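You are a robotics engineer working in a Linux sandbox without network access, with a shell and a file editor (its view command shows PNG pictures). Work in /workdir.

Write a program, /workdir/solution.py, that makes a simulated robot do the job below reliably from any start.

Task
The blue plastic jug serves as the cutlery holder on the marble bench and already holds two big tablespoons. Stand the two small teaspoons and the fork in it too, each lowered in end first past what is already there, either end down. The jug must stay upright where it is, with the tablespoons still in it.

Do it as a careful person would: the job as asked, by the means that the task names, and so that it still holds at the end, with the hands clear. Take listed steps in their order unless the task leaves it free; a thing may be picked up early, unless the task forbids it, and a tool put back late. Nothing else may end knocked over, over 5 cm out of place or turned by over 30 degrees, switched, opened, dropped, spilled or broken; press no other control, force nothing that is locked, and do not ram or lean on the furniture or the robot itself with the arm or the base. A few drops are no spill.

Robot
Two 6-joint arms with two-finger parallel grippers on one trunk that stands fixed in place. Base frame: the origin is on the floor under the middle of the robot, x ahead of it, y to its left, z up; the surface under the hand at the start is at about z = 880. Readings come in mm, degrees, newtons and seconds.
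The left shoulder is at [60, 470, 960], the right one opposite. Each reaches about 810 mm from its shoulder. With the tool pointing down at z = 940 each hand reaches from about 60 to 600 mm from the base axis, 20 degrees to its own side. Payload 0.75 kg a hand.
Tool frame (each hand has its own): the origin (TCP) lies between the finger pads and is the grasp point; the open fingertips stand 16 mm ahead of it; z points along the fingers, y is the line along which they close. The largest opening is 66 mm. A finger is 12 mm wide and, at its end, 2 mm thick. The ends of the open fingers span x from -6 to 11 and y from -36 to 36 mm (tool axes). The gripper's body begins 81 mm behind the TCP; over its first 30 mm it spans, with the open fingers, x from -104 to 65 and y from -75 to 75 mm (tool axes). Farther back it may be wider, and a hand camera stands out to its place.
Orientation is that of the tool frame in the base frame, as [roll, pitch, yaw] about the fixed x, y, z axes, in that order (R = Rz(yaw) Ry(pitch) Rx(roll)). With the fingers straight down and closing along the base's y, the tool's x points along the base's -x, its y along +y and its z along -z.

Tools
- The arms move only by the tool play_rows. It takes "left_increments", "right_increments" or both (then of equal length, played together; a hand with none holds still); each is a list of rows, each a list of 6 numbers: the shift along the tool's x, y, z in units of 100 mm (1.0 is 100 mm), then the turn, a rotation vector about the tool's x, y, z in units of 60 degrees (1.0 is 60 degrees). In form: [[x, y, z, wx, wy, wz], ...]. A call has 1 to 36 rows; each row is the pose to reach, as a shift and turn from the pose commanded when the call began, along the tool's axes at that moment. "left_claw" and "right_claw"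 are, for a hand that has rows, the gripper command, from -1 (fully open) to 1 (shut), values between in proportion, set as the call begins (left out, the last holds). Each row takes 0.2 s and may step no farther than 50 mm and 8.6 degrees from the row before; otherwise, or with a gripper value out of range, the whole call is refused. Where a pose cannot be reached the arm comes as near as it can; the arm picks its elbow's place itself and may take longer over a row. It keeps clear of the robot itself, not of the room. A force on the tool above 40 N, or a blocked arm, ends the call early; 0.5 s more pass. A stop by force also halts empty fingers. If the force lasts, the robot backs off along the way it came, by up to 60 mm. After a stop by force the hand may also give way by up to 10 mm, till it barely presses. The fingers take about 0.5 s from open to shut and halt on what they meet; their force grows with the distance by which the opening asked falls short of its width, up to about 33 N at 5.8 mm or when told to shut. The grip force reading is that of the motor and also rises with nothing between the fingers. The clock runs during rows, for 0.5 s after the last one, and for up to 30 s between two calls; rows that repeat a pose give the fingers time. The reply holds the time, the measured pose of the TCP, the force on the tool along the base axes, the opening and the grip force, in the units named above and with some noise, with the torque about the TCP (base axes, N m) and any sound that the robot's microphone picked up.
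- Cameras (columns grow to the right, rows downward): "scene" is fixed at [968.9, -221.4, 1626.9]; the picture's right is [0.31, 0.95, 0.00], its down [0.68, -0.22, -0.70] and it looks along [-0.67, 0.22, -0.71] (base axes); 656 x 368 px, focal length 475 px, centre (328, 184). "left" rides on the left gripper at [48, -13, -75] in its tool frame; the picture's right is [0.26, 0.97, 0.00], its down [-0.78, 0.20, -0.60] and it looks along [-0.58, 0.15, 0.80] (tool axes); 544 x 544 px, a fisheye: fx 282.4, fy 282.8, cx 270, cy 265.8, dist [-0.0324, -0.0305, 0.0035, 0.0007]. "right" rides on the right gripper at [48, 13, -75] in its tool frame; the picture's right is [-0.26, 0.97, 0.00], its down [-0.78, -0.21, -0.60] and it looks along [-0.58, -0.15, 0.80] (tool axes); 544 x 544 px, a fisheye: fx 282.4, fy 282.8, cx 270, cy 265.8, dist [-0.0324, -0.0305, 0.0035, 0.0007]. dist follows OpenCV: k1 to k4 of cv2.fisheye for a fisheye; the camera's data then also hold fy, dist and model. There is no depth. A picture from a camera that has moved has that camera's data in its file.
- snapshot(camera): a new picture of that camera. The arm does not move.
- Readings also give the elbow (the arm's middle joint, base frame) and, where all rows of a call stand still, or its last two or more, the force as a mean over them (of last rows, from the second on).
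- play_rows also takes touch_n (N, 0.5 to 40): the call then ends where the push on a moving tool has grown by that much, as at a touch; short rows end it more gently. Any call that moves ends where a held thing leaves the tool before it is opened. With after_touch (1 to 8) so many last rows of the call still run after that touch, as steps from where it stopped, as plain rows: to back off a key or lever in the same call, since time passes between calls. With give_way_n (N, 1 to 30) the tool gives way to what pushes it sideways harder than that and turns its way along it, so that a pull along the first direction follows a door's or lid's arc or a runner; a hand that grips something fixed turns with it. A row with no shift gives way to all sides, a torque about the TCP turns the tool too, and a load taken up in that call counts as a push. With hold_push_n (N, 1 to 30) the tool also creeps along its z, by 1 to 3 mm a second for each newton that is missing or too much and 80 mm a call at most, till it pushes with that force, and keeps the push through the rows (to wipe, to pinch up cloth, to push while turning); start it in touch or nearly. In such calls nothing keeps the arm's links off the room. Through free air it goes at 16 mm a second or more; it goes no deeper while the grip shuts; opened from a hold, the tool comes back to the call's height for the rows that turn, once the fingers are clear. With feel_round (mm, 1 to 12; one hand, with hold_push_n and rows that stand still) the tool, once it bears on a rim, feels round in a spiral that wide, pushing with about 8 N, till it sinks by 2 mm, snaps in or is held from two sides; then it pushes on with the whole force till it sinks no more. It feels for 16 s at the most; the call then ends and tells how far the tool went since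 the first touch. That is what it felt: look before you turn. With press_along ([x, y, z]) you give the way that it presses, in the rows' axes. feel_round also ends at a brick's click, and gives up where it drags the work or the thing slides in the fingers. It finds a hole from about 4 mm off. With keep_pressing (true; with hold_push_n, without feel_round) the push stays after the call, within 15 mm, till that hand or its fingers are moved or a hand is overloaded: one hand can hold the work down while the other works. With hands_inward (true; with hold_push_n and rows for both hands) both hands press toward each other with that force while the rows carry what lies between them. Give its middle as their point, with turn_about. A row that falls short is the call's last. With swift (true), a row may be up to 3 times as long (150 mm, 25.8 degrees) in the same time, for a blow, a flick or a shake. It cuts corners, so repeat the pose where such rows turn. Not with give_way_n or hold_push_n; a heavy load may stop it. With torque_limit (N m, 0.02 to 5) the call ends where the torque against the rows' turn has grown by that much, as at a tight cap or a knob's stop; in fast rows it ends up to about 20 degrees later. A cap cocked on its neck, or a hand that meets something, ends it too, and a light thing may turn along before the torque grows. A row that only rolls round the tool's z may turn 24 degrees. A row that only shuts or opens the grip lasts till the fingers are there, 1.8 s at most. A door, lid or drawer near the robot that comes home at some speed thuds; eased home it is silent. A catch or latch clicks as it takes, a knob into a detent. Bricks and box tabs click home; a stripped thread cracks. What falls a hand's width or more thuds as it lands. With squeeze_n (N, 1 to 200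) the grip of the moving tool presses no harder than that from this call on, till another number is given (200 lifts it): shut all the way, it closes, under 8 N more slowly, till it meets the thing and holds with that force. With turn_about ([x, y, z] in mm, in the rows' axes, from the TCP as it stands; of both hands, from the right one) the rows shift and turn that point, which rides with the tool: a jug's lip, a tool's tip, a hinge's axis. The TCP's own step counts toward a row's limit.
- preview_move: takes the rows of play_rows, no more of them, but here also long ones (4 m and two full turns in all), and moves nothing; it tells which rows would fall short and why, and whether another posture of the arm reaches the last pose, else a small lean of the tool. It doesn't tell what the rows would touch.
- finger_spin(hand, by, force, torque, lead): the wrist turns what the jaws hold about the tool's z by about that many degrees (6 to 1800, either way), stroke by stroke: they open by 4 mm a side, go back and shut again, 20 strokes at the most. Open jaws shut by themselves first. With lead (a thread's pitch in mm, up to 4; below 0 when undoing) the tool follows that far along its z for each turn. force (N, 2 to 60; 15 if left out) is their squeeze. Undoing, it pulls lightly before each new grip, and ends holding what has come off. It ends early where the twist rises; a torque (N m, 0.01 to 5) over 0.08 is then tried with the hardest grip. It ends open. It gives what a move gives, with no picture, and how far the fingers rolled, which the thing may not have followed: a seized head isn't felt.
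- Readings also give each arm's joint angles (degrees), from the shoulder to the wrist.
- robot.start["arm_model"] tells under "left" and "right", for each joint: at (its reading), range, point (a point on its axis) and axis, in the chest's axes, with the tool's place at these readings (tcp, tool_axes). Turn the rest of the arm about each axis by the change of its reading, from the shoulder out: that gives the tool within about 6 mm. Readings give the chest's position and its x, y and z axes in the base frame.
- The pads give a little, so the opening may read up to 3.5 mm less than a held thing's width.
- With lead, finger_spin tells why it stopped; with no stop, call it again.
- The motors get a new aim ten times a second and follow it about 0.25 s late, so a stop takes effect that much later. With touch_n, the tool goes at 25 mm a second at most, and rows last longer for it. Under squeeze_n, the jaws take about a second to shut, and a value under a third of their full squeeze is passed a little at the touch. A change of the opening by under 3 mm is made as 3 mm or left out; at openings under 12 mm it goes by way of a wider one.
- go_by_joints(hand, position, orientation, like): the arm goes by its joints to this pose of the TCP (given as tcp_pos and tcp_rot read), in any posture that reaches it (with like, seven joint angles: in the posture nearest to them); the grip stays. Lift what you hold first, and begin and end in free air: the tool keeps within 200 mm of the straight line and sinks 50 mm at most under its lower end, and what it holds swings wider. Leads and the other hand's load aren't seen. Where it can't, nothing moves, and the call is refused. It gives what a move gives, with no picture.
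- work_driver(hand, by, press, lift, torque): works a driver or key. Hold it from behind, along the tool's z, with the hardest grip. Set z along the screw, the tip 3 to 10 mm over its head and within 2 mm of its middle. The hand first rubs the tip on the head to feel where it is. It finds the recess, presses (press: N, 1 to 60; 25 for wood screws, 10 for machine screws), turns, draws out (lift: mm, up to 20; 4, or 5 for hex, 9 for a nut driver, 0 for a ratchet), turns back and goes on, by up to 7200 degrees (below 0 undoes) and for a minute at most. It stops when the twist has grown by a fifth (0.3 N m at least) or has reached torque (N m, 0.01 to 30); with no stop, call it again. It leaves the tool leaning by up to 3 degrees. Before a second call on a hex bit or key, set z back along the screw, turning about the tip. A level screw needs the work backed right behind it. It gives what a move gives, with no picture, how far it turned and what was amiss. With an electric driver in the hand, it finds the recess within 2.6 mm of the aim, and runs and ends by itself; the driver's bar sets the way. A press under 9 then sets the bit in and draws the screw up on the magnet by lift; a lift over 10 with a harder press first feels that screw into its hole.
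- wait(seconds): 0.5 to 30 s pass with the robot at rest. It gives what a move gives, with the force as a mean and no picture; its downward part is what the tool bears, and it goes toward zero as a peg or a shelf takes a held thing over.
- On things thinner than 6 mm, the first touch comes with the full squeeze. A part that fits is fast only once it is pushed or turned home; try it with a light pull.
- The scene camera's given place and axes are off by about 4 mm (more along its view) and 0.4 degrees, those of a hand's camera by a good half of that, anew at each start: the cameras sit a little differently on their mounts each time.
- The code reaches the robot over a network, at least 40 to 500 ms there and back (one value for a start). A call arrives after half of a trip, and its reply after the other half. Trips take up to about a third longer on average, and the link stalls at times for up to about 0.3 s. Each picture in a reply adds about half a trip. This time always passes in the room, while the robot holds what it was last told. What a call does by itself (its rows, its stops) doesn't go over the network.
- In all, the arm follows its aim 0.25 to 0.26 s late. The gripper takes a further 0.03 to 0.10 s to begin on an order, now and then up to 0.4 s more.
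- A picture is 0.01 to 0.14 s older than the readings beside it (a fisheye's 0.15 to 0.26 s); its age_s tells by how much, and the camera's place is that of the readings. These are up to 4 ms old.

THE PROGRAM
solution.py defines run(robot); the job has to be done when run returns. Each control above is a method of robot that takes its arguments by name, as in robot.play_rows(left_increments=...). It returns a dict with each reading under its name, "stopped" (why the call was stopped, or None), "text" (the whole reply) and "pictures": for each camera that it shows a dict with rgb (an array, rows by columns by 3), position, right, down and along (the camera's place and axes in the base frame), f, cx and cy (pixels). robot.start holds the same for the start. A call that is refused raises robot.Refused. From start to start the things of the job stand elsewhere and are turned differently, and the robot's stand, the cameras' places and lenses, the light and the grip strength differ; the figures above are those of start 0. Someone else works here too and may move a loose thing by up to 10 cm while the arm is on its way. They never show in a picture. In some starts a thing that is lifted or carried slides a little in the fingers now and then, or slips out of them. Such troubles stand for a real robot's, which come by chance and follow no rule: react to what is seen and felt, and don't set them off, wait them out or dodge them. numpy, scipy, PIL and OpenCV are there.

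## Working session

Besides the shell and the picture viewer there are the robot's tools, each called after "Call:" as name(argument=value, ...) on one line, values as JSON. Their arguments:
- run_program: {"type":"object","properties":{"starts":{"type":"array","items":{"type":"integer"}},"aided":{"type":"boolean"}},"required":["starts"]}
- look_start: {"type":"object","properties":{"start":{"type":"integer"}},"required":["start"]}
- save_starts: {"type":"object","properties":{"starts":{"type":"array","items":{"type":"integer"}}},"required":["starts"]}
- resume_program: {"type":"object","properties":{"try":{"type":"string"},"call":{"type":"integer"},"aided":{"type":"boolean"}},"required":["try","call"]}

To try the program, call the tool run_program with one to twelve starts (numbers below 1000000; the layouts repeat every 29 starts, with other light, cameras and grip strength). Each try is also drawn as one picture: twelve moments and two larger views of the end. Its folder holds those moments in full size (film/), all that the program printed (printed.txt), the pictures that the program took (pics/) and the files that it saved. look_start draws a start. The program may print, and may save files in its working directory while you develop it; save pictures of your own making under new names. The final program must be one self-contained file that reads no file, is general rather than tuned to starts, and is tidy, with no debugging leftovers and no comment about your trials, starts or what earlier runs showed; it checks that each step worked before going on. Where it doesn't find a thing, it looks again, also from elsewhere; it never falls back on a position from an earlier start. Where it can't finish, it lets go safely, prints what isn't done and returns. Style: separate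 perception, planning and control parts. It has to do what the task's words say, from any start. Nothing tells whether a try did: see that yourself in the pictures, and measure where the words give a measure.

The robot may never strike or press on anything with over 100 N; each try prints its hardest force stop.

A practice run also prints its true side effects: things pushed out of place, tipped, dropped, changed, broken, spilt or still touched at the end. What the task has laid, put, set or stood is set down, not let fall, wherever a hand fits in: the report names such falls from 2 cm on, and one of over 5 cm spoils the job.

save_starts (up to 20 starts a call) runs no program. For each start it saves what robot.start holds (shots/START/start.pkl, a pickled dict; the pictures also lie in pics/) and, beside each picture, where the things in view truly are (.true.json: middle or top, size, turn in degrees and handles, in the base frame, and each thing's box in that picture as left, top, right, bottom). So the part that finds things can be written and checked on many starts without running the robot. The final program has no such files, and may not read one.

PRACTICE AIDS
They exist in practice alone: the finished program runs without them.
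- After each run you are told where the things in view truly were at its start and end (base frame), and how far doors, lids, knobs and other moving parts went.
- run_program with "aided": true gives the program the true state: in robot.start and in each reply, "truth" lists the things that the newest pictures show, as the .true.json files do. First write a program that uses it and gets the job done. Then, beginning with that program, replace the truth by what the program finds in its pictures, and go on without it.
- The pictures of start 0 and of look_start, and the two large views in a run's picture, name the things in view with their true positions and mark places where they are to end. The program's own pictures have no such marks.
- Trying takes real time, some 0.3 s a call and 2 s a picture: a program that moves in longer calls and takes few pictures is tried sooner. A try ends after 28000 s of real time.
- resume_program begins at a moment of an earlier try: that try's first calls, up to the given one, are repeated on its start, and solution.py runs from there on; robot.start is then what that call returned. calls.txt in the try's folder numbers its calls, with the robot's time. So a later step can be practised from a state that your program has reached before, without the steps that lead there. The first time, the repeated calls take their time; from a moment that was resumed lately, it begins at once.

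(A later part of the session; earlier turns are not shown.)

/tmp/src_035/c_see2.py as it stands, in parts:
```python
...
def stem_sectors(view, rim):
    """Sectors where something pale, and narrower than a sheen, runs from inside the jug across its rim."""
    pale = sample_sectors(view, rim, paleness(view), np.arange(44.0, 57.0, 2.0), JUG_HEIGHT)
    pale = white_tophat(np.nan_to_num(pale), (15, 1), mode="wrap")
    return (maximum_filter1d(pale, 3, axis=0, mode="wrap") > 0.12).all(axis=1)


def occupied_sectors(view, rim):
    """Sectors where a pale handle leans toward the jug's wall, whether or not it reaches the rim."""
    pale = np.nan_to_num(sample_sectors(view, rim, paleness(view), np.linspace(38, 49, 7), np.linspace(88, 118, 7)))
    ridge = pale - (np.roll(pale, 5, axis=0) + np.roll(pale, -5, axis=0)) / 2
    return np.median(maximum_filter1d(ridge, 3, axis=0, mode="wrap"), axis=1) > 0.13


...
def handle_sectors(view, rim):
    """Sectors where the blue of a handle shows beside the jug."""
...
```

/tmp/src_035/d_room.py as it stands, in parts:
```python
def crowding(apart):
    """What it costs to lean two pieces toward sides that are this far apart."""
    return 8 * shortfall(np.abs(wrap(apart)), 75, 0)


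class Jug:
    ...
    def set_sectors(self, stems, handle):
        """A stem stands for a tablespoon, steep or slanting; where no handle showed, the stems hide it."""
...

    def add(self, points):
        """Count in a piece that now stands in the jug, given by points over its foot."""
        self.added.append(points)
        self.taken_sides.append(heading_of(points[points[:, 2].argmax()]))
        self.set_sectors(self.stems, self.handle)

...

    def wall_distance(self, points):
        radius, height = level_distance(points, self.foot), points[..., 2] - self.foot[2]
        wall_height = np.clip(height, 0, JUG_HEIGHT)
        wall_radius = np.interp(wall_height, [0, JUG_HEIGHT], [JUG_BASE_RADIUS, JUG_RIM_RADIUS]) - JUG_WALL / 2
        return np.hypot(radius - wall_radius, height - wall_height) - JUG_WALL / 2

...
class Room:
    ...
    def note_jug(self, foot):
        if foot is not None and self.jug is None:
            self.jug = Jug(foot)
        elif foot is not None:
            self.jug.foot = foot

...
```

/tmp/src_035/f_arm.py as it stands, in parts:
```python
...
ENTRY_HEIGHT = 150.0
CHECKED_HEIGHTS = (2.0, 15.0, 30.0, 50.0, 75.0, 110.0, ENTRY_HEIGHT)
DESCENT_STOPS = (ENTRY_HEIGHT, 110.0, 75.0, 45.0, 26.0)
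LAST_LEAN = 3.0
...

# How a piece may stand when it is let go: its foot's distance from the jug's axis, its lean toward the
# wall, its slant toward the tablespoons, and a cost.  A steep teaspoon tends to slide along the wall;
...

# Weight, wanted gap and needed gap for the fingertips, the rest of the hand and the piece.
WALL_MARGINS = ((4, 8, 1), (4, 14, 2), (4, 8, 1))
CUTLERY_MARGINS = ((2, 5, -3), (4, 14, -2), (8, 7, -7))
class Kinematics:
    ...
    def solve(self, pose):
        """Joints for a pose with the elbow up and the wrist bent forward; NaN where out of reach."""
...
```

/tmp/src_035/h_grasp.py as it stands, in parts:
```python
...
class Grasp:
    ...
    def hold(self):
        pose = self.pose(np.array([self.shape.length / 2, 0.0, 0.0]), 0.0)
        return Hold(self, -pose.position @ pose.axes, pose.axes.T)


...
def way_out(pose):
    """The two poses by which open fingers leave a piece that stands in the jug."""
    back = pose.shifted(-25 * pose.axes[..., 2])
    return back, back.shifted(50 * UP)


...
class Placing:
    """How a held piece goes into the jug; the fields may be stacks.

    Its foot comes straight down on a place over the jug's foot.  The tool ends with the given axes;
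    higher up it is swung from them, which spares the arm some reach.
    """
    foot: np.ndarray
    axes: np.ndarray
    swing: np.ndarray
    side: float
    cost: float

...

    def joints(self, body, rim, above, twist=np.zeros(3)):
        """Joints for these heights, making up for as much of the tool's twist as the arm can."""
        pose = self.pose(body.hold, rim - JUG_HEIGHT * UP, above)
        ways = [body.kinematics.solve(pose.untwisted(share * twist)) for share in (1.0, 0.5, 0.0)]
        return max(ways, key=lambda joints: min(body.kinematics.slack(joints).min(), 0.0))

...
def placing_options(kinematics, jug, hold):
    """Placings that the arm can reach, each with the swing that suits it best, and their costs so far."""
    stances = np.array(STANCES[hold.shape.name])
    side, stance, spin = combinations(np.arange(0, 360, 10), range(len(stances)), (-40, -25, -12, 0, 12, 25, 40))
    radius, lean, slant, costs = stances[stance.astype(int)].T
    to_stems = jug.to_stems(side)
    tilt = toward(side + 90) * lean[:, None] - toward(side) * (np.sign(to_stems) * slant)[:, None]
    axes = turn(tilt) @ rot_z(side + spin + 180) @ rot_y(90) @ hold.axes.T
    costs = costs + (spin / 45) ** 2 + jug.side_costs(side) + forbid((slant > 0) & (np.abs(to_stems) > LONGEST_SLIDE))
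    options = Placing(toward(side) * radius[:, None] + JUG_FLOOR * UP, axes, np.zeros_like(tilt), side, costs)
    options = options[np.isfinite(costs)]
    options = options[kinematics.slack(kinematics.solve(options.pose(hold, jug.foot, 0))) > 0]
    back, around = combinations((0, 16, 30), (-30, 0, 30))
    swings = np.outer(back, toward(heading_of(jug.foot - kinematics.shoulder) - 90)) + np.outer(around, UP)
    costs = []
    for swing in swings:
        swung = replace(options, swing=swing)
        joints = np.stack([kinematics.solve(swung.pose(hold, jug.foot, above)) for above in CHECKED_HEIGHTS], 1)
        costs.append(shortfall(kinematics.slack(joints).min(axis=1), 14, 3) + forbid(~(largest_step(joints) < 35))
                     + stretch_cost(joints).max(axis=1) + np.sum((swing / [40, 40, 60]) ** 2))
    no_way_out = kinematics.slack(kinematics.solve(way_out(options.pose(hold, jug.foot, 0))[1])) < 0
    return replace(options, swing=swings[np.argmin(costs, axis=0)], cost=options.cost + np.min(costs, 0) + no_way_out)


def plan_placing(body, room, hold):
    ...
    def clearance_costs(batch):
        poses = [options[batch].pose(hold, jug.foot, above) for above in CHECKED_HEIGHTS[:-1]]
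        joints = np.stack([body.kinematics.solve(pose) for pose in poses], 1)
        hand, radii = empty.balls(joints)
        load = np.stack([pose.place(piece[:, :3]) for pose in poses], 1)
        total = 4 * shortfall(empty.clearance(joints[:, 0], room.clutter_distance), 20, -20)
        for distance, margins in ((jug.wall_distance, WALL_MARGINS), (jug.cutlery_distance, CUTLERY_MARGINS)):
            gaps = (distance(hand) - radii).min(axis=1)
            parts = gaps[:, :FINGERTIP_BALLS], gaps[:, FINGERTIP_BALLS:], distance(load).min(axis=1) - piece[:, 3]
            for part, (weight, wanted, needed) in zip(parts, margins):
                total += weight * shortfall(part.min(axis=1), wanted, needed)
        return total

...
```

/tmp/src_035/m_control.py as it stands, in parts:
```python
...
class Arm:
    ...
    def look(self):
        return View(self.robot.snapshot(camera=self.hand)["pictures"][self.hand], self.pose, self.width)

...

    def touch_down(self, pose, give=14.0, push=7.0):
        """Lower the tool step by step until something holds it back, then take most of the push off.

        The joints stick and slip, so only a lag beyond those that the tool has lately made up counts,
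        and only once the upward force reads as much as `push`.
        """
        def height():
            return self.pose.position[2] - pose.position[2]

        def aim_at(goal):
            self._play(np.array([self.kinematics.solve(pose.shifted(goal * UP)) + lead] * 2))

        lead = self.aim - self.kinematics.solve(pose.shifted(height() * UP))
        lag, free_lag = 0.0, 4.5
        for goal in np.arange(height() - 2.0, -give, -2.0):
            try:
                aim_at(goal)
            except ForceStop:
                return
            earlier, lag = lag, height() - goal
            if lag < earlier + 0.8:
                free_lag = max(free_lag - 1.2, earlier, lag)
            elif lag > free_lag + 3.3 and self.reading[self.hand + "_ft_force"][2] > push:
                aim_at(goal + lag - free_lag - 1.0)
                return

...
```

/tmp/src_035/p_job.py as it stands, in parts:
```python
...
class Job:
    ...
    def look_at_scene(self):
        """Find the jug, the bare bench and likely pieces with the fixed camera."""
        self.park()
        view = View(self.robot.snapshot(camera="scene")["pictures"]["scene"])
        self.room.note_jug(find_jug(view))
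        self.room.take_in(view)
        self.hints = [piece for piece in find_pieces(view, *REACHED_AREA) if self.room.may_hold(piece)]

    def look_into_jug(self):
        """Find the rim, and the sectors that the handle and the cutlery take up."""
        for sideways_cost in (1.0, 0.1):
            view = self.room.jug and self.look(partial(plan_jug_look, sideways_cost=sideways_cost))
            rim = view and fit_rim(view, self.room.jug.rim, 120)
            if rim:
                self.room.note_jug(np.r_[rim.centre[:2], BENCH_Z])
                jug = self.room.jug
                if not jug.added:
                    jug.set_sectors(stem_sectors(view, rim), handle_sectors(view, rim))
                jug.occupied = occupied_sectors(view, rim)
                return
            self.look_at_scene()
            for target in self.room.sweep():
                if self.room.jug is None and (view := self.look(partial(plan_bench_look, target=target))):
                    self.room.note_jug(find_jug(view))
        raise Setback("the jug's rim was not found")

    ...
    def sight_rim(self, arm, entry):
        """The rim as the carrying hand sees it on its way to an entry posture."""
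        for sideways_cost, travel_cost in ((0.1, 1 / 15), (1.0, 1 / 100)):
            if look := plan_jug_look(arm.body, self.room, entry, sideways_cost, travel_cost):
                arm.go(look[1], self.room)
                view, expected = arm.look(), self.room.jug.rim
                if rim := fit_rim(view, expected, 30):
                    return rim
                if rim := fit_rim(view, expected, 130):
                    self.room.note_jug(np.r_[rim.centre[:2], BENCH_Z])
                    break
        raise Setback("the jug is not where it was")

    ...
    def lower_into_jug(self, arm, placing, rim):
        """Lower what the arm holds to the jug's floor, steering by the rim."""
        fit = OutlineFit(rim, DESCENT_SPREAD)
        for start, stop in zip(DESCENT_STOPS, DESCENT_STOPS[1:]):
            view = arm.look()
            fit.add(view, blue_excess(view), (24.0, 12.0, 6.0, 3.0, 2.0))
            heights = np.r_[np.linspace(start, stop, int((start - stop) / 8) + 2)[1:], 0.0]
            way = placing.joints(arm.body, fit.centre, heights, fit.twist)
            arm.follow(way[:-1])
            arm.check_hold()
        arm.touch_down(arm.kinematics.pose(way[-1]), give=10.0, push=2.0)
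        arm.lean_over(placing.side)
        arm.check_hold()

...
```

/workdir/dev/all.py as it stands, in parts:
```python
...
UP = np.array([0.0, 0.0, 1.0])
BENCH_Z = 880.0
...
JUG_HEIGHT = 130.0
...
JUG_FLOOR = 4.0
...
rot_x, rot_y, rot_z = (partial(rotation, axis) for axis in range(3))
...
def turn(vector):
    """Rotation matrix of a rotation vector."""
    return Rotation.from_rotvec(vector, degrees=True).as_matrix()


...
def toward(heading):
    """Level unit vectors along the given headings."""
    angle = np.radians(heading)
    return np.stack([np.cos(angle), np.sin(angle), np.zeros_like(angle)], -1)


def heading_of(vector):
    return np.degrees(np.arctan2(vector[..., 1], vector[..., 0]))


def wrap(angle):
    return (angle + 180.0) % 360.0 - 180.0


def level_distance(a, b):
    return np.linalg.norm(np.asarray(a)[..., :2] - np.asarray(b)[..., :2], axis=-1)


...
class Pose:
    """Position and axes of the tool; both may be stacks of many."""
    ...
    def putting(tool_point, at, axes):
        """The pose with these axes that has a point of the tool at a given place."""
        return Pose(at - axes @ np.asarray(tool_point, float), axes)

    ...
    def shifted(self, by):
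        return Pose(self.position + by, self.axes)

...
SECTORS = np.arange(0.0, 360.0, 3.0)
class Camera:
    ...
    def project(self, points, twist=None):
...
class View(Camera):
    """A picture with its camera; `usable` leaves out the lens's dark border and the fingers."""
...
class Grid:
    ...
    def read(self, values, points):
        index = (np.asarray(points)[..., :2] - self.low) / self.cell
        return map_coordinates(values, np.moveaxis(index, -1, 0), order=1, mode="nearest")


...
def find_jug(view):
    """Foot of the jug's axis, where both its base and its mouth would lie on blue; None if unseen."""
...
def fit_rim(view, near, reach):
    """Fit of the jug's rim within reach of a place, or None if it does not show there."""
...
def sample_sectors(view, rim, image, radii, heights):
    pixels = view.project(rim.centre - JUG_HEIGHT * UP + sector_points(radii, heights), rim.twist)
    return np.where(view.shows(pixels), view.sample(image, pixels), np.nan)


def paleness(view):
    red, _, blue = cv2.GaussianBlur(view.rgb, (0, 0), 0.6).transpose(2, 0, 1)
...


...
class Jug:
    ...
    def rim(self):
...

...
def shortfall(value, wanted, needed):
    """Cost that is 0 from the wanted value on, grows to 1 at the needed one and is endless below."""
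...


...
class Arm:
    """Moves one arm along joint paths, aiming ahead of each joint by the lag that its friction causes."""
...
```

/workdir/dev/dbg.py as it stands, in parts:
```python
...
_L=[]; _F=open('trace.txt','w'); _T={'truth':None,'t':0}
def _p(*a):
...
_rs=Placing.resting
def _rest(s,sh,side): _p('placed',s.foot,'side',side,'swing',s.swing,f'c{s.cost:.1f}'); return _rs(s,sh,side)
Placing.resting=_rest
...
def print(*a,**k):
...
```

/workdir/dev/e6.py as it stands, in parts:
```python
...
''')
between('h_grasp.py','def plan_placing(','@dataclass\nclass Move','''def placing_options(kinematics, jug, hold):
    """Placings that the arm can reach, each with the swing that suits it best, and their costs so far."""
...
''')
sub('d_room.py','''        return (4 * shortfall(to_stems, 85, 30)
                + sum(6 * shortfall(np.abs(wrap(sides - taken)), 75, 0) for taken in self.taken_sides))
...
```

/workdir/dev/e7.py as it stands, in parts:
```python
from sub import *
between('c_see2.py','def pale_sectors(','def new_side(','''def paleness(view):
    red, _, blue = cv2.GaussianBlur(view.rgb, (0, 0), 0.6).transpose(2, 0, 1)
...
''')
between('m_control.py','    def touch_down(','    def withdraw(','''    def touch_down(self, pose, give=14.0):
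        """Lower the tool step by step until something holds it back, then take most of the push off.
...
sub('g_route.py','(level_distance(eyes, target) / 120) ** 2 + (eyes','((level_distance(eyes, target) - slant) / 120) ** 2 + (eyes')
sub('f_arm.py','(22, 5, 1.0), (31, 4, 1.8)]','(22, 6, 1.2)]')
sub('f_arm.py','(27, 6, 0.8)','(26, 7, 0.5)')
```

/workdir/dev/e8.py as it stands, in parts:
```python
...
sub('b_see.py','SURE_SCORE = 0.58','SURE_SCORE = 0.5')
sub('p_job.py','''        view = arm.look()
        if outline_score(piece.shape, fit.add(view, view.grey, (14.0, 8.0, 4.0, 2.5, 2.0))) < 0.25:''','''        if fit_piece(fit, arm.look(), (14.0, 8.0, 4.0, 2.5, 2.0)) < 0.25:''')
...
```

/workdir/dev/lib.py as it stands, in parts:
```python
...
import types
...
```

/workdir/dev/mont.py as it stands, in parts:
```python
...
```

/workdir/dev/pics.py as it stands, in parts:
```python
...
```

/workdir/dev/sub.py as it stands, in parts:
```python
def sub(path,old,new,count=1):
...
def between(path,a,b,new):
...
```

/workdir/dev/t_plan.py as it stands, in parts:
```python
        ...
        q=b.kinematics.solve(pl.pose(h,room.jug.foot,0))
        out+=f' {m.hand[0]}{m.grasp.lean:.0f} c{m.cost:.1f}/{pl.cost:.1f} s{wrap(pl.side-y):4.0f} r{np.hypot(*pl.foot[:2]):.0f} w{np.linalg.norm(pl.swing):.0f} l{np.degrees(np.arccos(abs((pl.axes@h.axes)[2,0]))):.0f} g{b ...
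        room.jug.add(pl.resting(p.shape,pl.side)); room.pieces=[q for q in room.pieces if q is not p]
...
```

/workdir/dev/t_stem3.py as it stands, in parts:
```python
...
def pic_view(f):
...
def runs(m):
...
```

```bash
cd /workdir/dev; cat > t_x.py <<'E'
from t_stem3 import *
F=sorted(glob.glob(f'/workdir/runs/035_start110/pics/0[01]?_[lr]*.png'))[2]; v=pic_view(F); J=find_jug(v)+[0,0,130]; rim=fit_rim(v,J,120)
np.set_printoptions(precision=2)
p=sample_sectors(v,rim,paleness(v),np.arange(44.,60,2),JUG_HEIGHT); print(p[26:52].T)
c=v.project(rim.centre,rim.twist).astype(int); im=cv2.imread(F)[max(c[1]-110,0):c[1]+110,c[0]-130:c[0]+130]
cv2.imwrite('m.png',cv2.resize(im,None,fx=2.5,fy=2.5,interpolation=cv2.INTER_CUBIC))
E
python3 t_x.py
```

```text
[[0.04 0.14 0.23 0.24 0.25 0.26 0.27 0.27 0.27 0.25 0.17 0.09 0.02 0.15 0.22 0.44 0.7  0.8  0.79 0.69 0.64 0.54 0.03 0.02 0.02 0.08]
 [0.06 0.06 0.16 0.23 0.25 0.26 0.27 0.28 0.27 0.24 0.17 0.06 0.02 0.29 0.46 0.64 0.79 0.86 0.87 0.73 0.67 0.64 0.05 0.02 0.02 0.03]
 [0.07 0.06 0.07 0.17 0.24 0.25 0.27 0.26 0.26 0.22 0.16 0.07 0.02 0.34 0.55 0.71 0.81 0.87 0.87 0.75 0.7  0.71 0.18 0.07 0.01 0.03]
 [0.08 0.07 0.06 0.07 0.18 0.25 0.26 0.26 0.24 0.19 0.14 0.05 0.03 0.28 0.6  0.75 0.8  0.88 0.84 0.75 0.73 0.73 0.27 0.01 0.06 0.05]
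 [0.09 0.08 0.07 0.06 0.07 0.17 0.24 0.24 0.2  0.18 0.1  0.   0.05 0.17 0.45 0.76 0.81 0.89 0.76 0.75 0.76 0.74 0.44 0.04 0.04 0.08]
 [0.11 0.1  0.11 0.12 0.11 0.1  0.15 0.19 0.17 0.11 0.05 0.11 0.09 0.06 0.15 0.7  0.83 0.89 0.59 0.7  0.76 0.75 0.48 0.15 0.28 0.23]
 [0.24 0.24 0.24 0.23 0.23 0.24 0.25 0.26 0.26 0.26 0.23 0.26 0.23 0.23 0.22 0.48 0.85 0.88 0.33 0.67 0.77 0.74 0.51 0.45 0.5  0.41]
 [0.35 0.34 0.36 0.37 0.39 0.36 0.35 0.37 0.35 0.3  0.31 0.32 0.27 0.2  0.3  0.32 0.8  0.74 0.44 0.62 0.75 0.75 0.66 0.59 0.61 0.62]]
```

View /workdir/dev/m.png

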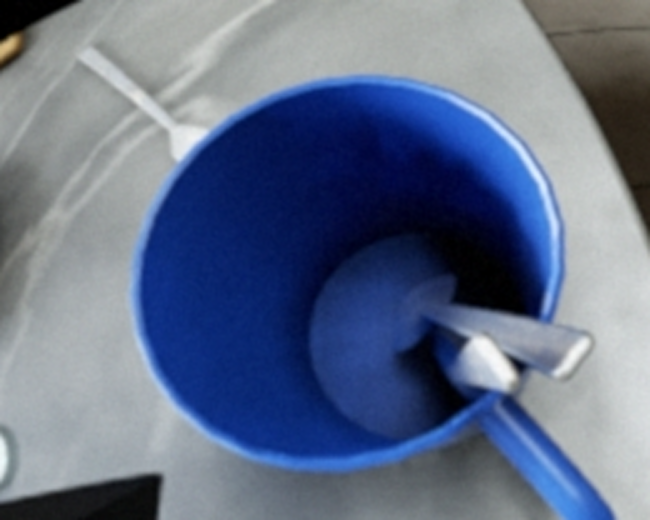

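```bash
cd /workdir/dev; cat > t_x.py <<'E'
from t_stem3 import *
D=pickle.load(open('/tmp/stems.pkl','rb'))
def det(p,th,rel):
    p=white_tophat(np.nan_to_num(p[:,4:15:2]),(15,1),mode='wrap')
    s=maximum_filter1d(p,3,axis=0,mode='wrap').min(axis=1)
    return s>max(th,rel*s.max())
for a in ((.12,0),(.12,.2),(.12,.25),(.1,.25),(.1,.3),(.1,.35)):
    none=miss=false=n=0; bad=[]
    for d in D:
        s=det(d['pale'],*a)
        if len(d['T'])<2:
            if not s.any(): bad.append((d['name'],d['i'],'none'))
            continue
        n+=1
        if d['k']>0: s=s&np.any([abs(wrap(SECTORS-t))<45 for t in d['T']],axis=0)
        if not s.any(): none+=1; bad.append((d['name'],d['i'],'none')); continue
        if max(abs(wrap(SECTORS[s]-t)).min() for t in d['T'])>10: miss+=1; bad.append((d['name'],d['i'],d['k'],'miss',runs(s),np.round(d['T'])))
        if max(min(abs(wrap(x-t)) for t in d['T']) for x in SECTORS[s])>22: false+=1; bad.append((d['name'],d['i'],d['k'],'false',runs(s),np.round(d['T'])))
    print(a,n,'none',none,'miss',miss,'false',false)
    if a==(.1,.25): print(*bad,sep='\n')
for s in range(109,119):
    F=sorted(glob.glob(f'/workdir/runs/035_start{s}/pics/0[01]?_[lr]*.png'))[2]; v=pic_view(F); J=find_jug(v)+[0,0,130]; rim=fit_rim(v,J,120)
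    p=sample_sectors(v,rim,paleness(v),np.arange(40.,59.),JUG_HEIGHT)
    print(s,runs(det(p,.1,.25)),end=' | ')
E
python3 t_x.py
```

```text
(0.12, 0) 270 none 0 miss 1 false 3
(0.12, 0.2) 270 none 0 miss 1 false 3
(0.12, 0.25) 270 none 0 miss 1 false 2
(0.1, 0.25) 270 none 0 miss 1 false 2
('017_start2', 49, 3, 'false', '63-63 105-132', array([126., 107.]))
('021_start52', 37, 2, 'false', '75-90 111-144', array([115., 139.]))
('036_start116', 51, 3, 'miss', '153-159 246-249', array([172., 246.]))
(0.1, 0.3) 270 none 0 miss 2 false 2
(0.1, 0.35) 270 none 0 miss 3 false 1
109 231-252 | 110 120-144 | 111 96-120 | 112 177-198 | 113 294-318 | 114 3-30 | 115 276-303 | 116 267-294 | 117 237-252 | 118 99-126 | 
```

```bash
cd /workdir; python3 - <<'E'
import sys
sys.path.insert(0,'/workdir/dev')
from sub import *
sub('c_see2.py','''    """Sectors where something pale, and narrower than a sheen, runs from inside the jug across its rim."""
    pale = sample_sectors(view, rim, paleness(view), np.arange(44.0, 57.0, 2.0), JUG_HEIGHT)
    pale = white_tophat(np.nan_to_num(pale), (15, 1), mode="wrap")
    return (maximum_filter1d(pale, 3, axis=0, mode="wrap") > 0.12).all(axis=1)
''','''    """Sectors where something pale, and narrower than a sheen, runs from inside the jug up to its rim."""
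    pale = sample_sectors(view, rim, paleness(view), np.arange(44.0, 55.0, 2.0), JUG_HEIGHT)
    pale = white_tophat(np.nan_to_num(pale), (15, 1), mode="wrap")
    strength = maximum_filter1d(pale, 3, axis=0, mode="wrap").min(axis=1)
    return strength > max(0.1, 0.25 * strength.max())
''')
between('d_room.py','''    def add(self, points):''','''    def wall_distance''','''    def note_sectors(self, stems, handle):
        """Take in what a look has shown; once pieces have been added, only stems near the known ones count."""
        if self.added:
            stems, handle = stems & maximum_filter1d(self.stems, 25, mode="wrap"), self.handle
        if stems.any():
            self.set_sectors(stems, handle)

    def add(self, points):
        """Count in a piece that now stands in the jug, given by points over its foot."""
        self.added.append(points)
        self.taken_sides.append(heading_of(points[points[:, 2].argmax()]))
        self.set_sectors(self.stems, self.handle)

    def replace_last(self, points):
        del self.added[-1], self.taken_sides[-1]
        self.add(points)

    def side_costs(self, sides):
        """What it costs to lean a piece toward these sides, for the nearness of those that are taken."""
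        to_stems = np.abs(wrap(SECTORS[self.stems] - sides[:, None])).min(axis=1)
        return 8 * shortfall(to_stems, 85, 35) + sum(crowding(sides - taken) for taken in self.taken_sides)

''')
between('f_arm.py','''# How a piece may stand''','''
# Weight, wanted''','''# How a piece may stand when it is let go: its foot's distance from the jug's axis, how far the foot drifts
# inward on the last stretch down, its lean toward the wall, and a cost.  A teaspoon with its foot near the
# wall would slide along it; the drift takes the foot round the tablespoons' bowls to nearer the middle.
STANCES = {"teaspoon": [(14, 0, 12, 0.6), (18, 0, 11.5, 0.0), (19, 5, 9, 0.2), (21, 0, 10.5, 0.5), (21, 4, 8.5, 0.6),
                        (21, 8, 7, 0.8), (24, 6, 6.5, 3.0)],
           "fork": [(13, 0, 11.5, 0.3), (17, 0, 10, 0.0), (22, 0, 8, 0.2), (26, 0, 7, 0.5), (22, 0, 6, 1.2)]}
DRIFT_HEIGHT = 45.0
''')
sub('f_arm.py','DESCENT_STOPS = (ENTRY_HEIGHT, 110.0, 75.0, 45.0, 26.0)','DRIFT_HEIGHT = 45.0\nDESCENT_STOPS = (ENTRY_HEIGHT, 110.0, 75.0, DRIFT_HEIGHT, 26.0)')
sub('f_arm.py','''(22, 0, 6, 1.2)]}
DRIFT_HEIGHT = 45.0
''','''(22, 0, 6, 1.2)]}
''')
between('h_grasp.py','''    Its foot comes straight down''','''    def joints(self, body, rim''','''    Its foot comes down to a place over the jug's foot, on a slope at the last.  The tool ends with the
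    given axes; higher up it is swung from them, which spares the arm some reach.
    """
    foot: np.ndarray
    slope: np.ndarray
    axes: np.ndarray
    swing: np.ndarray
    side: float
    cost: float

    def __getitem__(self, index):
        return Placing(*(field[index] for field in vars(self).values()))

    def pose(self, hold, jug_foot, above):
        above = np.asarray(above, float)[..., None]
        foot = jug_foot + self.foot + above * UP + np.minimum(above, DRIFT_HEIGHT) * self.slope
        swing = np.interp(above, [50, ENTRY_HEIGHT], [0, 1]) * self.swing
        return Pose.putting(hold.foot, foot, turn(swing) @ self.axes)

''')
between('h_grasp.py','''    radius, lean, slant, costs''','''    options = options[np.isfinite(costs)]''','''    radius, drift, lean, costs = stances[stance.astype(int)].T
    outward = toward(side)
    axes = turn(toward(side + 90) * lean[:, None]) @ rot_z(side + spin + 180) @ rot_y(90) @ hold.axes.T
    costs = costs + (spin / 45) ** 2 + jug.side_costs(side)
    options = Placing(outward * radius[:, None] + JUG_FLOOR * UP, outward * drift[:, None] / DRIFT_HEIGHT, axes,
                      np.zeros_like(outward), side, costs)
''')
sub('h_grasp.py','''        joints = np.stack([body.kinematics.solve(pose) for pose in poses], 1)
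        hand, radii''','''        joints = np.stack([body.kinematics.solve(pose) for pose in (*poses, way_out(poses[0])[0])], 1)
        hand, radii''')
sub('m_control.py','''    def touch_down(self, pose, give=14.0, push=7.0):''','''    def touch_down(self, pose, give=14.0, push=7.0, up=UP):''')
sub('m_control.py','''self.kinematics.solve(pose.shifted(goal * UP)) + lead''','''self.kinematics.solve(pose.shifted(goal * up)) + lead''')
sub('m_control.py','''self.kinematics.solve(pose.shifted(height() * UP))''','''self.kinematics.solve(pose.shifted(height() * up))''')
sub('p_job.py','''give=10.0, push=2.0)''','''give=10.0, push=2.0, up=UP + placing.slope)''')
between('p_job.py','''        """Find the rim, and the sectors that''','''            self.look_at_scene()
            for target''','''        """Find the rim, and the sectors that the handle and the cutlery take up."""
        for sideways_cost in (1.0, 0.1):
            jug = self.room.jug
            view = jug and self.look(partial(plan_jug_look, sideways_cost=sideways_cost))
            rim = view and fit_rim(view, jug.rim, 120)
            if rim:
                self.room.note_jug(np.r_[rim.centre[:2], BENCH_Z])
                jug.note_sectors(stem_sectors(view, rim), handle_sectors(view, rim))
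                jug.occupied = occupied_sectors(view, rim)
                if not jug.stems.all():
                    return
''')
sub('p_job.py','''"the jug's rim was not found"''','''"the jug's rim and the tablespoons in it were not found"''')
E
cat dev/sub.py; sed -n '/def look_into_jug/,/def look_for/p' src/p_job.py; cd dev; sed -i 's/r{np.hypot(\*pl.foot\[:2\]):.0f} w/r{np.hypot(*pl.foot[:2]):.0f}+{45*np.linalg.norm(pl.slope):.0f} w/' t_plan.py; (python3 t_plan.py 0 15 > o1.txt &  python3 t_plan.py 15 29 > o2.txt; wait); cat o1.txt o2.txt
```

```text
def sub(path,old,new,count=1):
    path='/workdir/src/'+path
    s=open(path).read(); assert old in s,(path,old); open(path,'w').write(s.replace(old,new,count))
def between(path,a,b,new):
    path='/workdir/src/'+path
    s=open(path).read(); i=s.index(a); j=s.index(b,i) if b else len(s); open(path,'w').write(s[:i]+new+s[j:])
    def look_into_jug(self):
        """Find the rim, and the sectors that the handle and the cutlery take up."""
        for sideways_cost in (1.0, 0.1):
            jug = self.room.jug
            view = jug and self.look(partial(plan_jug_look, sideways_cost=sideways_cost))
            rim = view and fit_rim(view, jug.rim, 120)
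            if rim:
                self.room.note_jug(np.r_[rim.centre[:2], BENCH_Z])
                jug.note_sectors(stem_sectors(view, rim), handle_sectors(view, rim))
                jug.occupied = occupied_sectors(view, rim)
                if not jug.stems.all():
                    return
            self.look_at_scene()
            for target in self.room.sweep():
                if self.room.jug is None and (view := self.look(partial(plan_bench_look, target=target))):
                    self.room.note_jug(find_jug(view))
        raise Setback("the jug's rim and the tablespoons in it were not found")

    def look_for(self, shape, target, slants=(0.0, 170.0)):
 0 e287 | t l48 c9.1/8.9 s 108 r21+8 w16 l7 g4 E42 | t l43 c13.4/13.4 s  78 r18+0 w16 l11 g7 E49 | f R(r12.9) l48 c8.9/8.9 s 148 r22+0 w16 l6 g8 E45 1s
 1 e356 | t l43 c9.4/9.2 s  87 r18+0 w16 l11 g9 E54 | t R(l13.1) l48 c9.7/9.7 s 127 r19+5 w16 l9 g2 E50 | f l48 c5.6/5.2 s-173 r22+0 w16 l6 g8 E51 1s
 2 e269 | t R(l10.2) l48 c7.0/7.0 s -90 r21+8 w16 l7 g-1 E45 | t R(l11.9) l48 c7.9/7.9 s-150 r18+0 w16 l11 g1 E58 | f R(r9.1) l48 c5.4/5.4 s 150 r22+0 w16 l8 g-1 E48 4s
 3 e293 | t R(l10.8) l48 c6.3/6.3 s-144 r18+0 w0 l11 g0 E53 | t l48 c5.5/5.5 s -84 r21+8 w0 l7 g3 E71 | f l48 c5.4/5.4 s 156 r17+0 w16 l10 g1 E51 2s
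 4 e242 | t l43 c6.5/6.0 s 112 r21+4 w16 l8 g-0 E69 | t R(l13.6) l48 c8.6/8.6 s 162 r18+0 w16 l11 g-1 E46 | f r48 c4.3/4.3 s-128 r22+0 w16 l6 g1 E54 3s
 5 e248 | t l48 c5.4/5.4 s 105 r21+8 w16 l7 g5 E66 | t l48 c5.2/5.2 s -75 r21+8 w0 l7 g6 E75 | f R(r5.5) l48 c1.9/1.8 s-145 r26+0 w16 l7 g6 E71 2s
 6 e290 | t l43 c7.4/7.1 s -91 r21+8 w0 l7 g-1 E61 | t R(l12.2) l48 c7.9/7.9 s-141 r18+0 w16 l11 g-1 E62 | f r37 c7.8/7.8 s 109 r26+0 w16 l7 g4 E45 2s
 7 e350 | t R(l9.1) l48 c5.8/5.8 s 117 r21+4 w16 l8 g6 E56 | t R(l11.6) l48 c8.2/8.2 s -73 r18+0 w16 l11 g7 E47 | f R(r10.9) r43 c6.6/6.6 s 177 r26+0 w16 l7 g4 E38 4s
 8 e296 | t R(l10.4) l48 c6.0/6.0 s-151 r18+0 w16 l11 g1 E59 | t l48 c5.1/5.1 s -81 r21+8 w16 l7 g4 E52 | f R(r14.4) r43 c11.2/11.2 s-101 r22+0 w16 l8 g6 E43 3s
 9 e350 | t l48 c8.2/6.1 s 177 r21+0 w0 l10 g-0 E53 | t R(l9.8) l48 c5.5/5.5 s 107 r21+8 w0 l7 g4 E52 | f R(l16.4) l48 c4.9/4.9 s-123 r26+0 w16 l7 g-2 E49 3s
10 e269 | t l48 c6.4/6.4 s 174 r21+0 w16 l10 g1 E45 | t R(l9.6) l48 c5.6/5.6 s 104 r21+8 w16 l7 g5 E50 | f r37 c8.7/8.6 s-126 r26+0 w16 l7 g-2 E36 2s
11 e296 | t R(l11.5) l43 c7.5/7.5 s 118 r21+8 w16 l7 g-1 E66 | t R(l12.9) l48 c9.5/9.5 s 158 r18+0 w16 l11 g-1 E46 | f R(r14.4) l48 c8.8/8.7 s-172 r22+0 w16 l6 g8 E54 3s
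12 e341 | t l48 c6.4/6.3 s 118 r21+4 w16 l8 g6 E49 | t l48 c5.8/5.8 s -82 r21+8 w16 l7 g4 E43 | f r43 c11.0/11.0 s 178 r22+0 w16 l6 g5 E33 2s
13 e293 | t l48 c6.1/5.3 s 105 r21+4 w16 l8 g4 E65 | t l48 c8.7/8.7 s 155 r18+0 w16 l11 g-1 E48 | f R(r13.3) l48 c8.9/8.8 s-175 r22+0 w16 l6 g8 E53 2s
14 e257 | t r48 c9.6/6.4 s-121 r21+0 w16 l10 g-3 E48 | t R(l14.8) l37 c11.1/11.1 s 109 r21+4 w16 l9 g1 E43 | f R(r7.5) r48 c4.2/4.2 s 169 r22+0 w16 l6 g1 E56 4s
15 e308 | t l48 c7.5/7.5 s -86 r21+4 w16 l8 g6 E40 | t l37 c15.0/13.7 s -56 r18+0 w16 l11 g6 E58 | f R(r5.6) r43 c2.5/2.5 s 124 r26+0 w16 l7 g6 E53 2s
16 e266 | t l48 c7.4/6.8 s-143 r18+0 w16 l11 g-1 E53 | t R(l9.6) l48 c5.2/5.2 s -83 r21+8 w16 l7 g4 E71 | f r43 c2.8/2.1 s 127 r26+0 w16 l7 g6 E60 2s
17 e251 | t l48 c6.1/5.8 s 174 r21+0 w0 l10 g1 E50 | t l48 c5.5/5.5 s 104 r21+8 w0 l7 g5 E60 | f r37 c3.0/2.4 s -96 r26+0 w16 l7 g6 E59 2s
18 e284 | t R(l11.1) l48 c5.4/5.4 s -84 r21+8 w0 l7 g4 E52 | t l48 c4.8/4.8 s 156 r21+0 w16 l10 g-1 E67 | f R(r8.4) l43 c4.0/3.7 s-144 r22+0 w0 l8 g6 E65 4s
19 e356 | t R(l9.9) l48 c6.4/6.4 s 167 r18+0 w16 l11 g-1 E54 | t R(l8.9) l48 c5.6/5.6 s 107 r21+8 w0 l7 g4 E49 | f R(r16.3) l48 c9.4/8.0 s-143 r17+0 w16 l10 g5 E46 3s
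21 e248 | t R(l8.8) l48 c5.4/5.4 s -77 r21+8 w16 l7 g6 E57 | t l48 c7.4/6.6 s 153 r21+0 w16 l10 g-0 E39 | f r48 c7.1/7.1 s-127 r22+0 w16 l6 g8 E45 3s
22 e302 | t l48 c6.3/6.3 s 172 r18+0 w16 l11 g1 E50 | t R(l9.0) l48 c5.7/5.7 s 102 r21+4 w16 l8 g5 E71 | f R(r14.0) r43 c10.9/10.9 s-108 r22+0 w16 l6 g0 E45 3s
23 e344 | t R(l13.3) l48 c10.0/10.0 s 173 r21+4 w16 l8 g-4 E37 | t R(l15.9) l48 c11.9/11.9 s-127 r21+0 w16 l10 g-2 E31 | f R(r8.8) r37 c4.0/4.0 s -77 r26+0 w16 l7 g8 E57 4s
24 e278 | t l48 c5.4/5.4 s -84 r21+8 w16 l7 g3 E53 | t l48 c6.7/6.7 s 156 r21+0 w16 l10 g0 E41 | f R(r6.3) l48 c2.8/2.8 s-144 r26+0 w16 l7 g6 E66 2s
25 e242 | t l43 c8.6/8.6 s 105 r21+8 w16 l7 g5 E41 | t R(l14.9) l48 c9.5/9.5 s 175 r21+4 w16 l8 g-2 E37 | f R(r9.8) r37 c6.6/6.6 s-125 r26+0 w16 l7 g-2 E41 3s
26 e272 | t l48 c5.3/5.3 s 109 r21+8 w0 l7 g3 E68 | t l48 c4.8/4.8 s -81 r21+8 w16 l7 g5 E78 | f R(r5.6) l48 c2.0/2.0 s 169 r26+0 w16 l7 g6 E68 2s
27 e296 | t R(l9.9) l48 c6.4/6.4 s-146 r18+0 w16 l11 g0 E54 | t R(l9.5) l48 c5.7/5.7 s -86 r21+8 w16 l7 g3 E73 | f R(r6.5) r37 c2.7/2.7 s 104 r26+0 w16 l7 g8 E54 5s
28 e251 | t l48 c5.5/5.5 s 106 r21+8 w16 l7 g5 E58 | t R(l11.4) l48 c8.2/8.2 s -74 r18+0 w16 l11 g7 E47 | f r43 c3.4/3.4 s-174 r22+0 w16 l8 g6 E51 3s
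```

```bash
cd /workdir; ls runs/035_start112/pics/*.png | xargs -n1 basename | tr '\n' ' '
```

```text
000_left.png 000_right.png 000_scene.png 008_scene.png 011_left.png 013_left.png 019_left.png 022_left.png 045_left.png 047_left.png 053_left.png 056_left.png 058_left.png 060_left.png 081_left.png 083_left.png 086_left.png 089_left.png 091_left.png 094_left.png 096_left.png 100_left.png 102_left.png 136_left.png 140_left.png 142_left.png 164_left.png 190_scene.png 193_left.png 195_left.png 200_left.png 202_left.png 223_left.png 225_left.png 226_left.png 228_left.png 230_left.png 232_left.png 253_left.png 256_right.png 259_right.png 262_right.png 297_right.png 300_right.png 302_right.png 321_right.png 323_right.png 324_right.png 327_right.png 329_right.png 331_right.png 358_right.png 360_scene.png 
```

```bash
cd /workdir; python3 dev/pics.py 035_start112 45 81 164 193 223 321 89 91; cd dev; cat > t_x.py <<'E'
from t_stem3 import *
import S
for n,w in ((45,10),(164,10),(223,10)):
    f=glob.glob(f'/workdir/runs/035_start112/pics/{n:03d}_*.png')[0]; v0=pic_view(f)
    d=json.load(open(f[:-4]+'.json')); d['rgb']=cv2.imread(f)[...,::-1]; s=-1
    C=np.array([[-0.26*s,0.97,0],[-0.78,-0.205*s,-0.60],[-0.58,-0.15*s,0.80]]); u,_,vt=np.linalg.svd(C); C=u@vt
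    A=np.array([d['right'],d['down'],d['along']]).T@C
    v=View(d,Pose(np.array(d['position'])-A@[48,13*s,-75],A),w)
    for reach in (30,130):
        r=fit_rim(v,np.array([492,18,1010.]),reach); print(n,reach,r and (r.centre,r.twist),v.position)
for n in (11,81,193):
    v=pic_view(glob.glob(f'/workdir/runs/035_start112/pics/{n:03d}_*.png')[0]); r=fit_rim(v,np.array([492,18,1010.]),120); print(n,r.centre,v.position)
E
python3 t_x.py
```

```text
45 30 (array([488.3,  19.1, 994.9]), array([-0.9, -0.3, -0. ])) [ 436.7  116.6 1185.4]
45 130 (array([488.1,  21.1, 995.3]), array([-0.5, -0.4,  0. ])) [ 436.7  116.6 1185.4]
164 30 None [ 421.3  151.8 1192.7]
164 130 (array([486.7,  18. , 991.9]), array([-0.9, -0.2,  0. ])) [ 421.3  151.8 1192.7]
223 30 (array([488.8,  19. , 992.4]), array([-0.7,  0. ,  0. ])) [ 436.4  116.4 1190.4]
223 130 (array([488.7,  19.1, 994.1]), array([-0.9, -0.3,  0. ])) [ 436.4  116.4 1190.4]
11 [492.3  22.1 996.1] [ 456.3   72.7 1178.6]
81 [497.5  23.3 996.5] [ 453.    84.9 1185.1]
193 [492.2  22.1 996.5] [ 455.9   76.  1186.7]
```

View /workdir/dev/m.png

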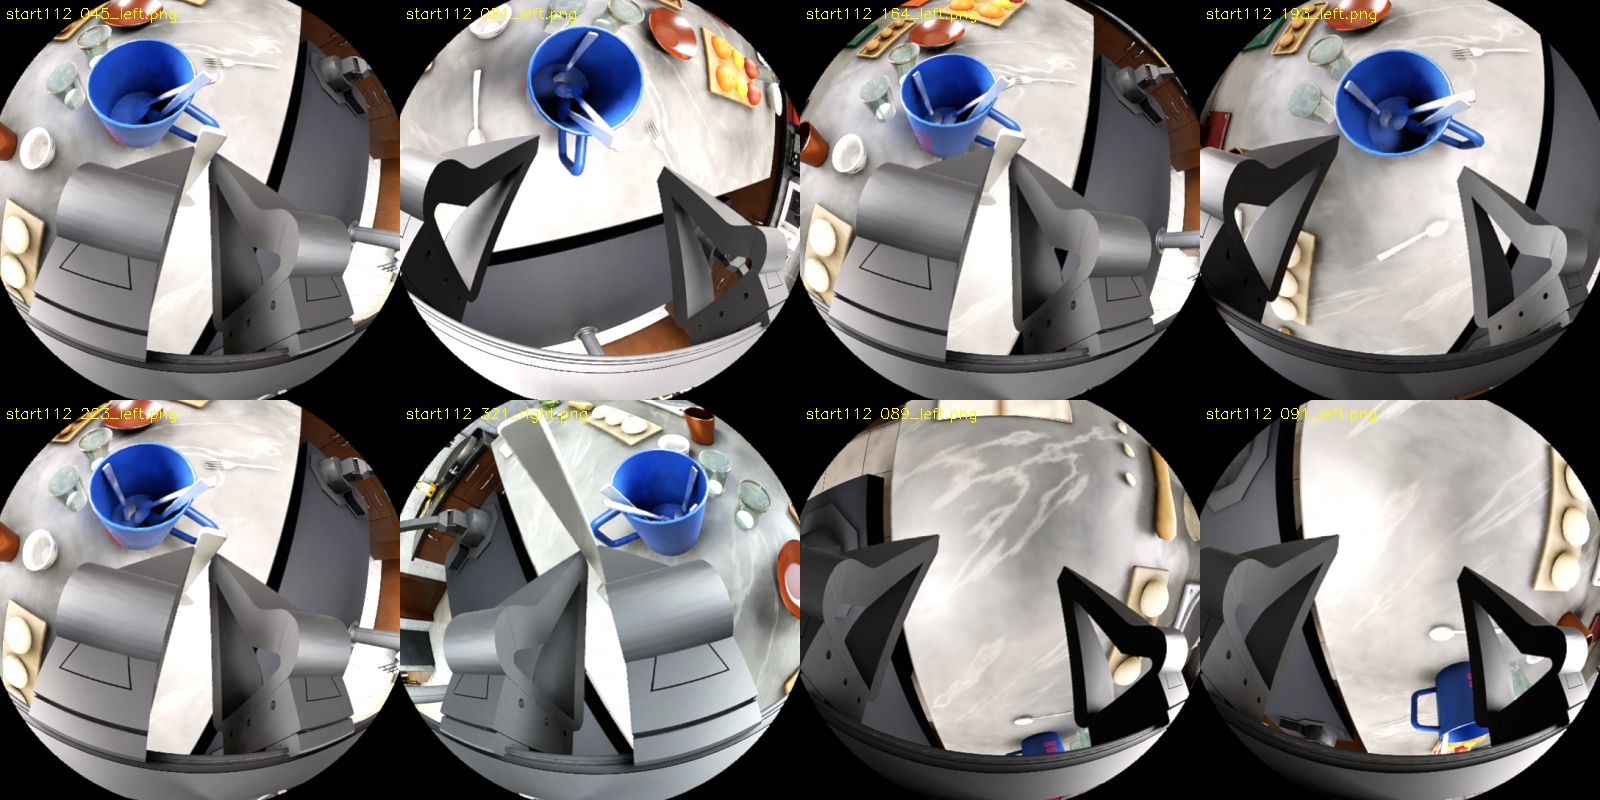

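```bash
cd /workdir; python3 - <<'E'
import sys
sys.path.insert(0,'/workdir/dev')
from sub import *
sub('p_job.py','''                if rim := fit_rim(view, expected, 30):
                    return rim
                if rim := fit_rim(view, expected, 130):
                    self.room.note_jug(np.r_[rim.centre[:2], BENCH_Z])
                    break
''','''                if rim := fit_rim(view, expected, 30) or fit_rim(view, expected, 130):
                    if level_distance(rim.centre, expected) < 30:
                        return rim
                    self.room.note_jug(np.r_[rim.centre[:2], BENCH_Z])
                    break
''')
s=open('/workdir/dev/dbg.py').read()
s=s.replace("_p('placed',s.foot,'side',side,'swing',s.swing,f'c{s.cost:.1f}')","_p('placed',s.foot,'side',side,'swing',s.swing,f'c{s.cost:.1f} drift{45*np.linalg.norm(s.slope):.0f}')")
s+='''
_wd=Arm.withdraw
def _tabs(arm,tag):
    if _T['truth'] is None: return
    _J.robot.snapshot(camera=arm.hand); _L[-1]['tag']=tag
    _p('   tabs',tag,f'#{len(_L)-1}',[(t['name'][:3],[round(x) for x in t.get('centre') or t.get('top')]) for t in _T['truth'] if t['name'] in('tablespoon','jug')])
def _withdraw(arm): _tabs(arm,'opened'); _wd(arm); _tabs(arm,'withdrawn')
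Arm.withdraw=_withdraw
'''
open('/workdir/dev/dbg.py','w').write(s)
E
dev/build.sh dev/dbg.py
```

```text
1869 solution.py
```

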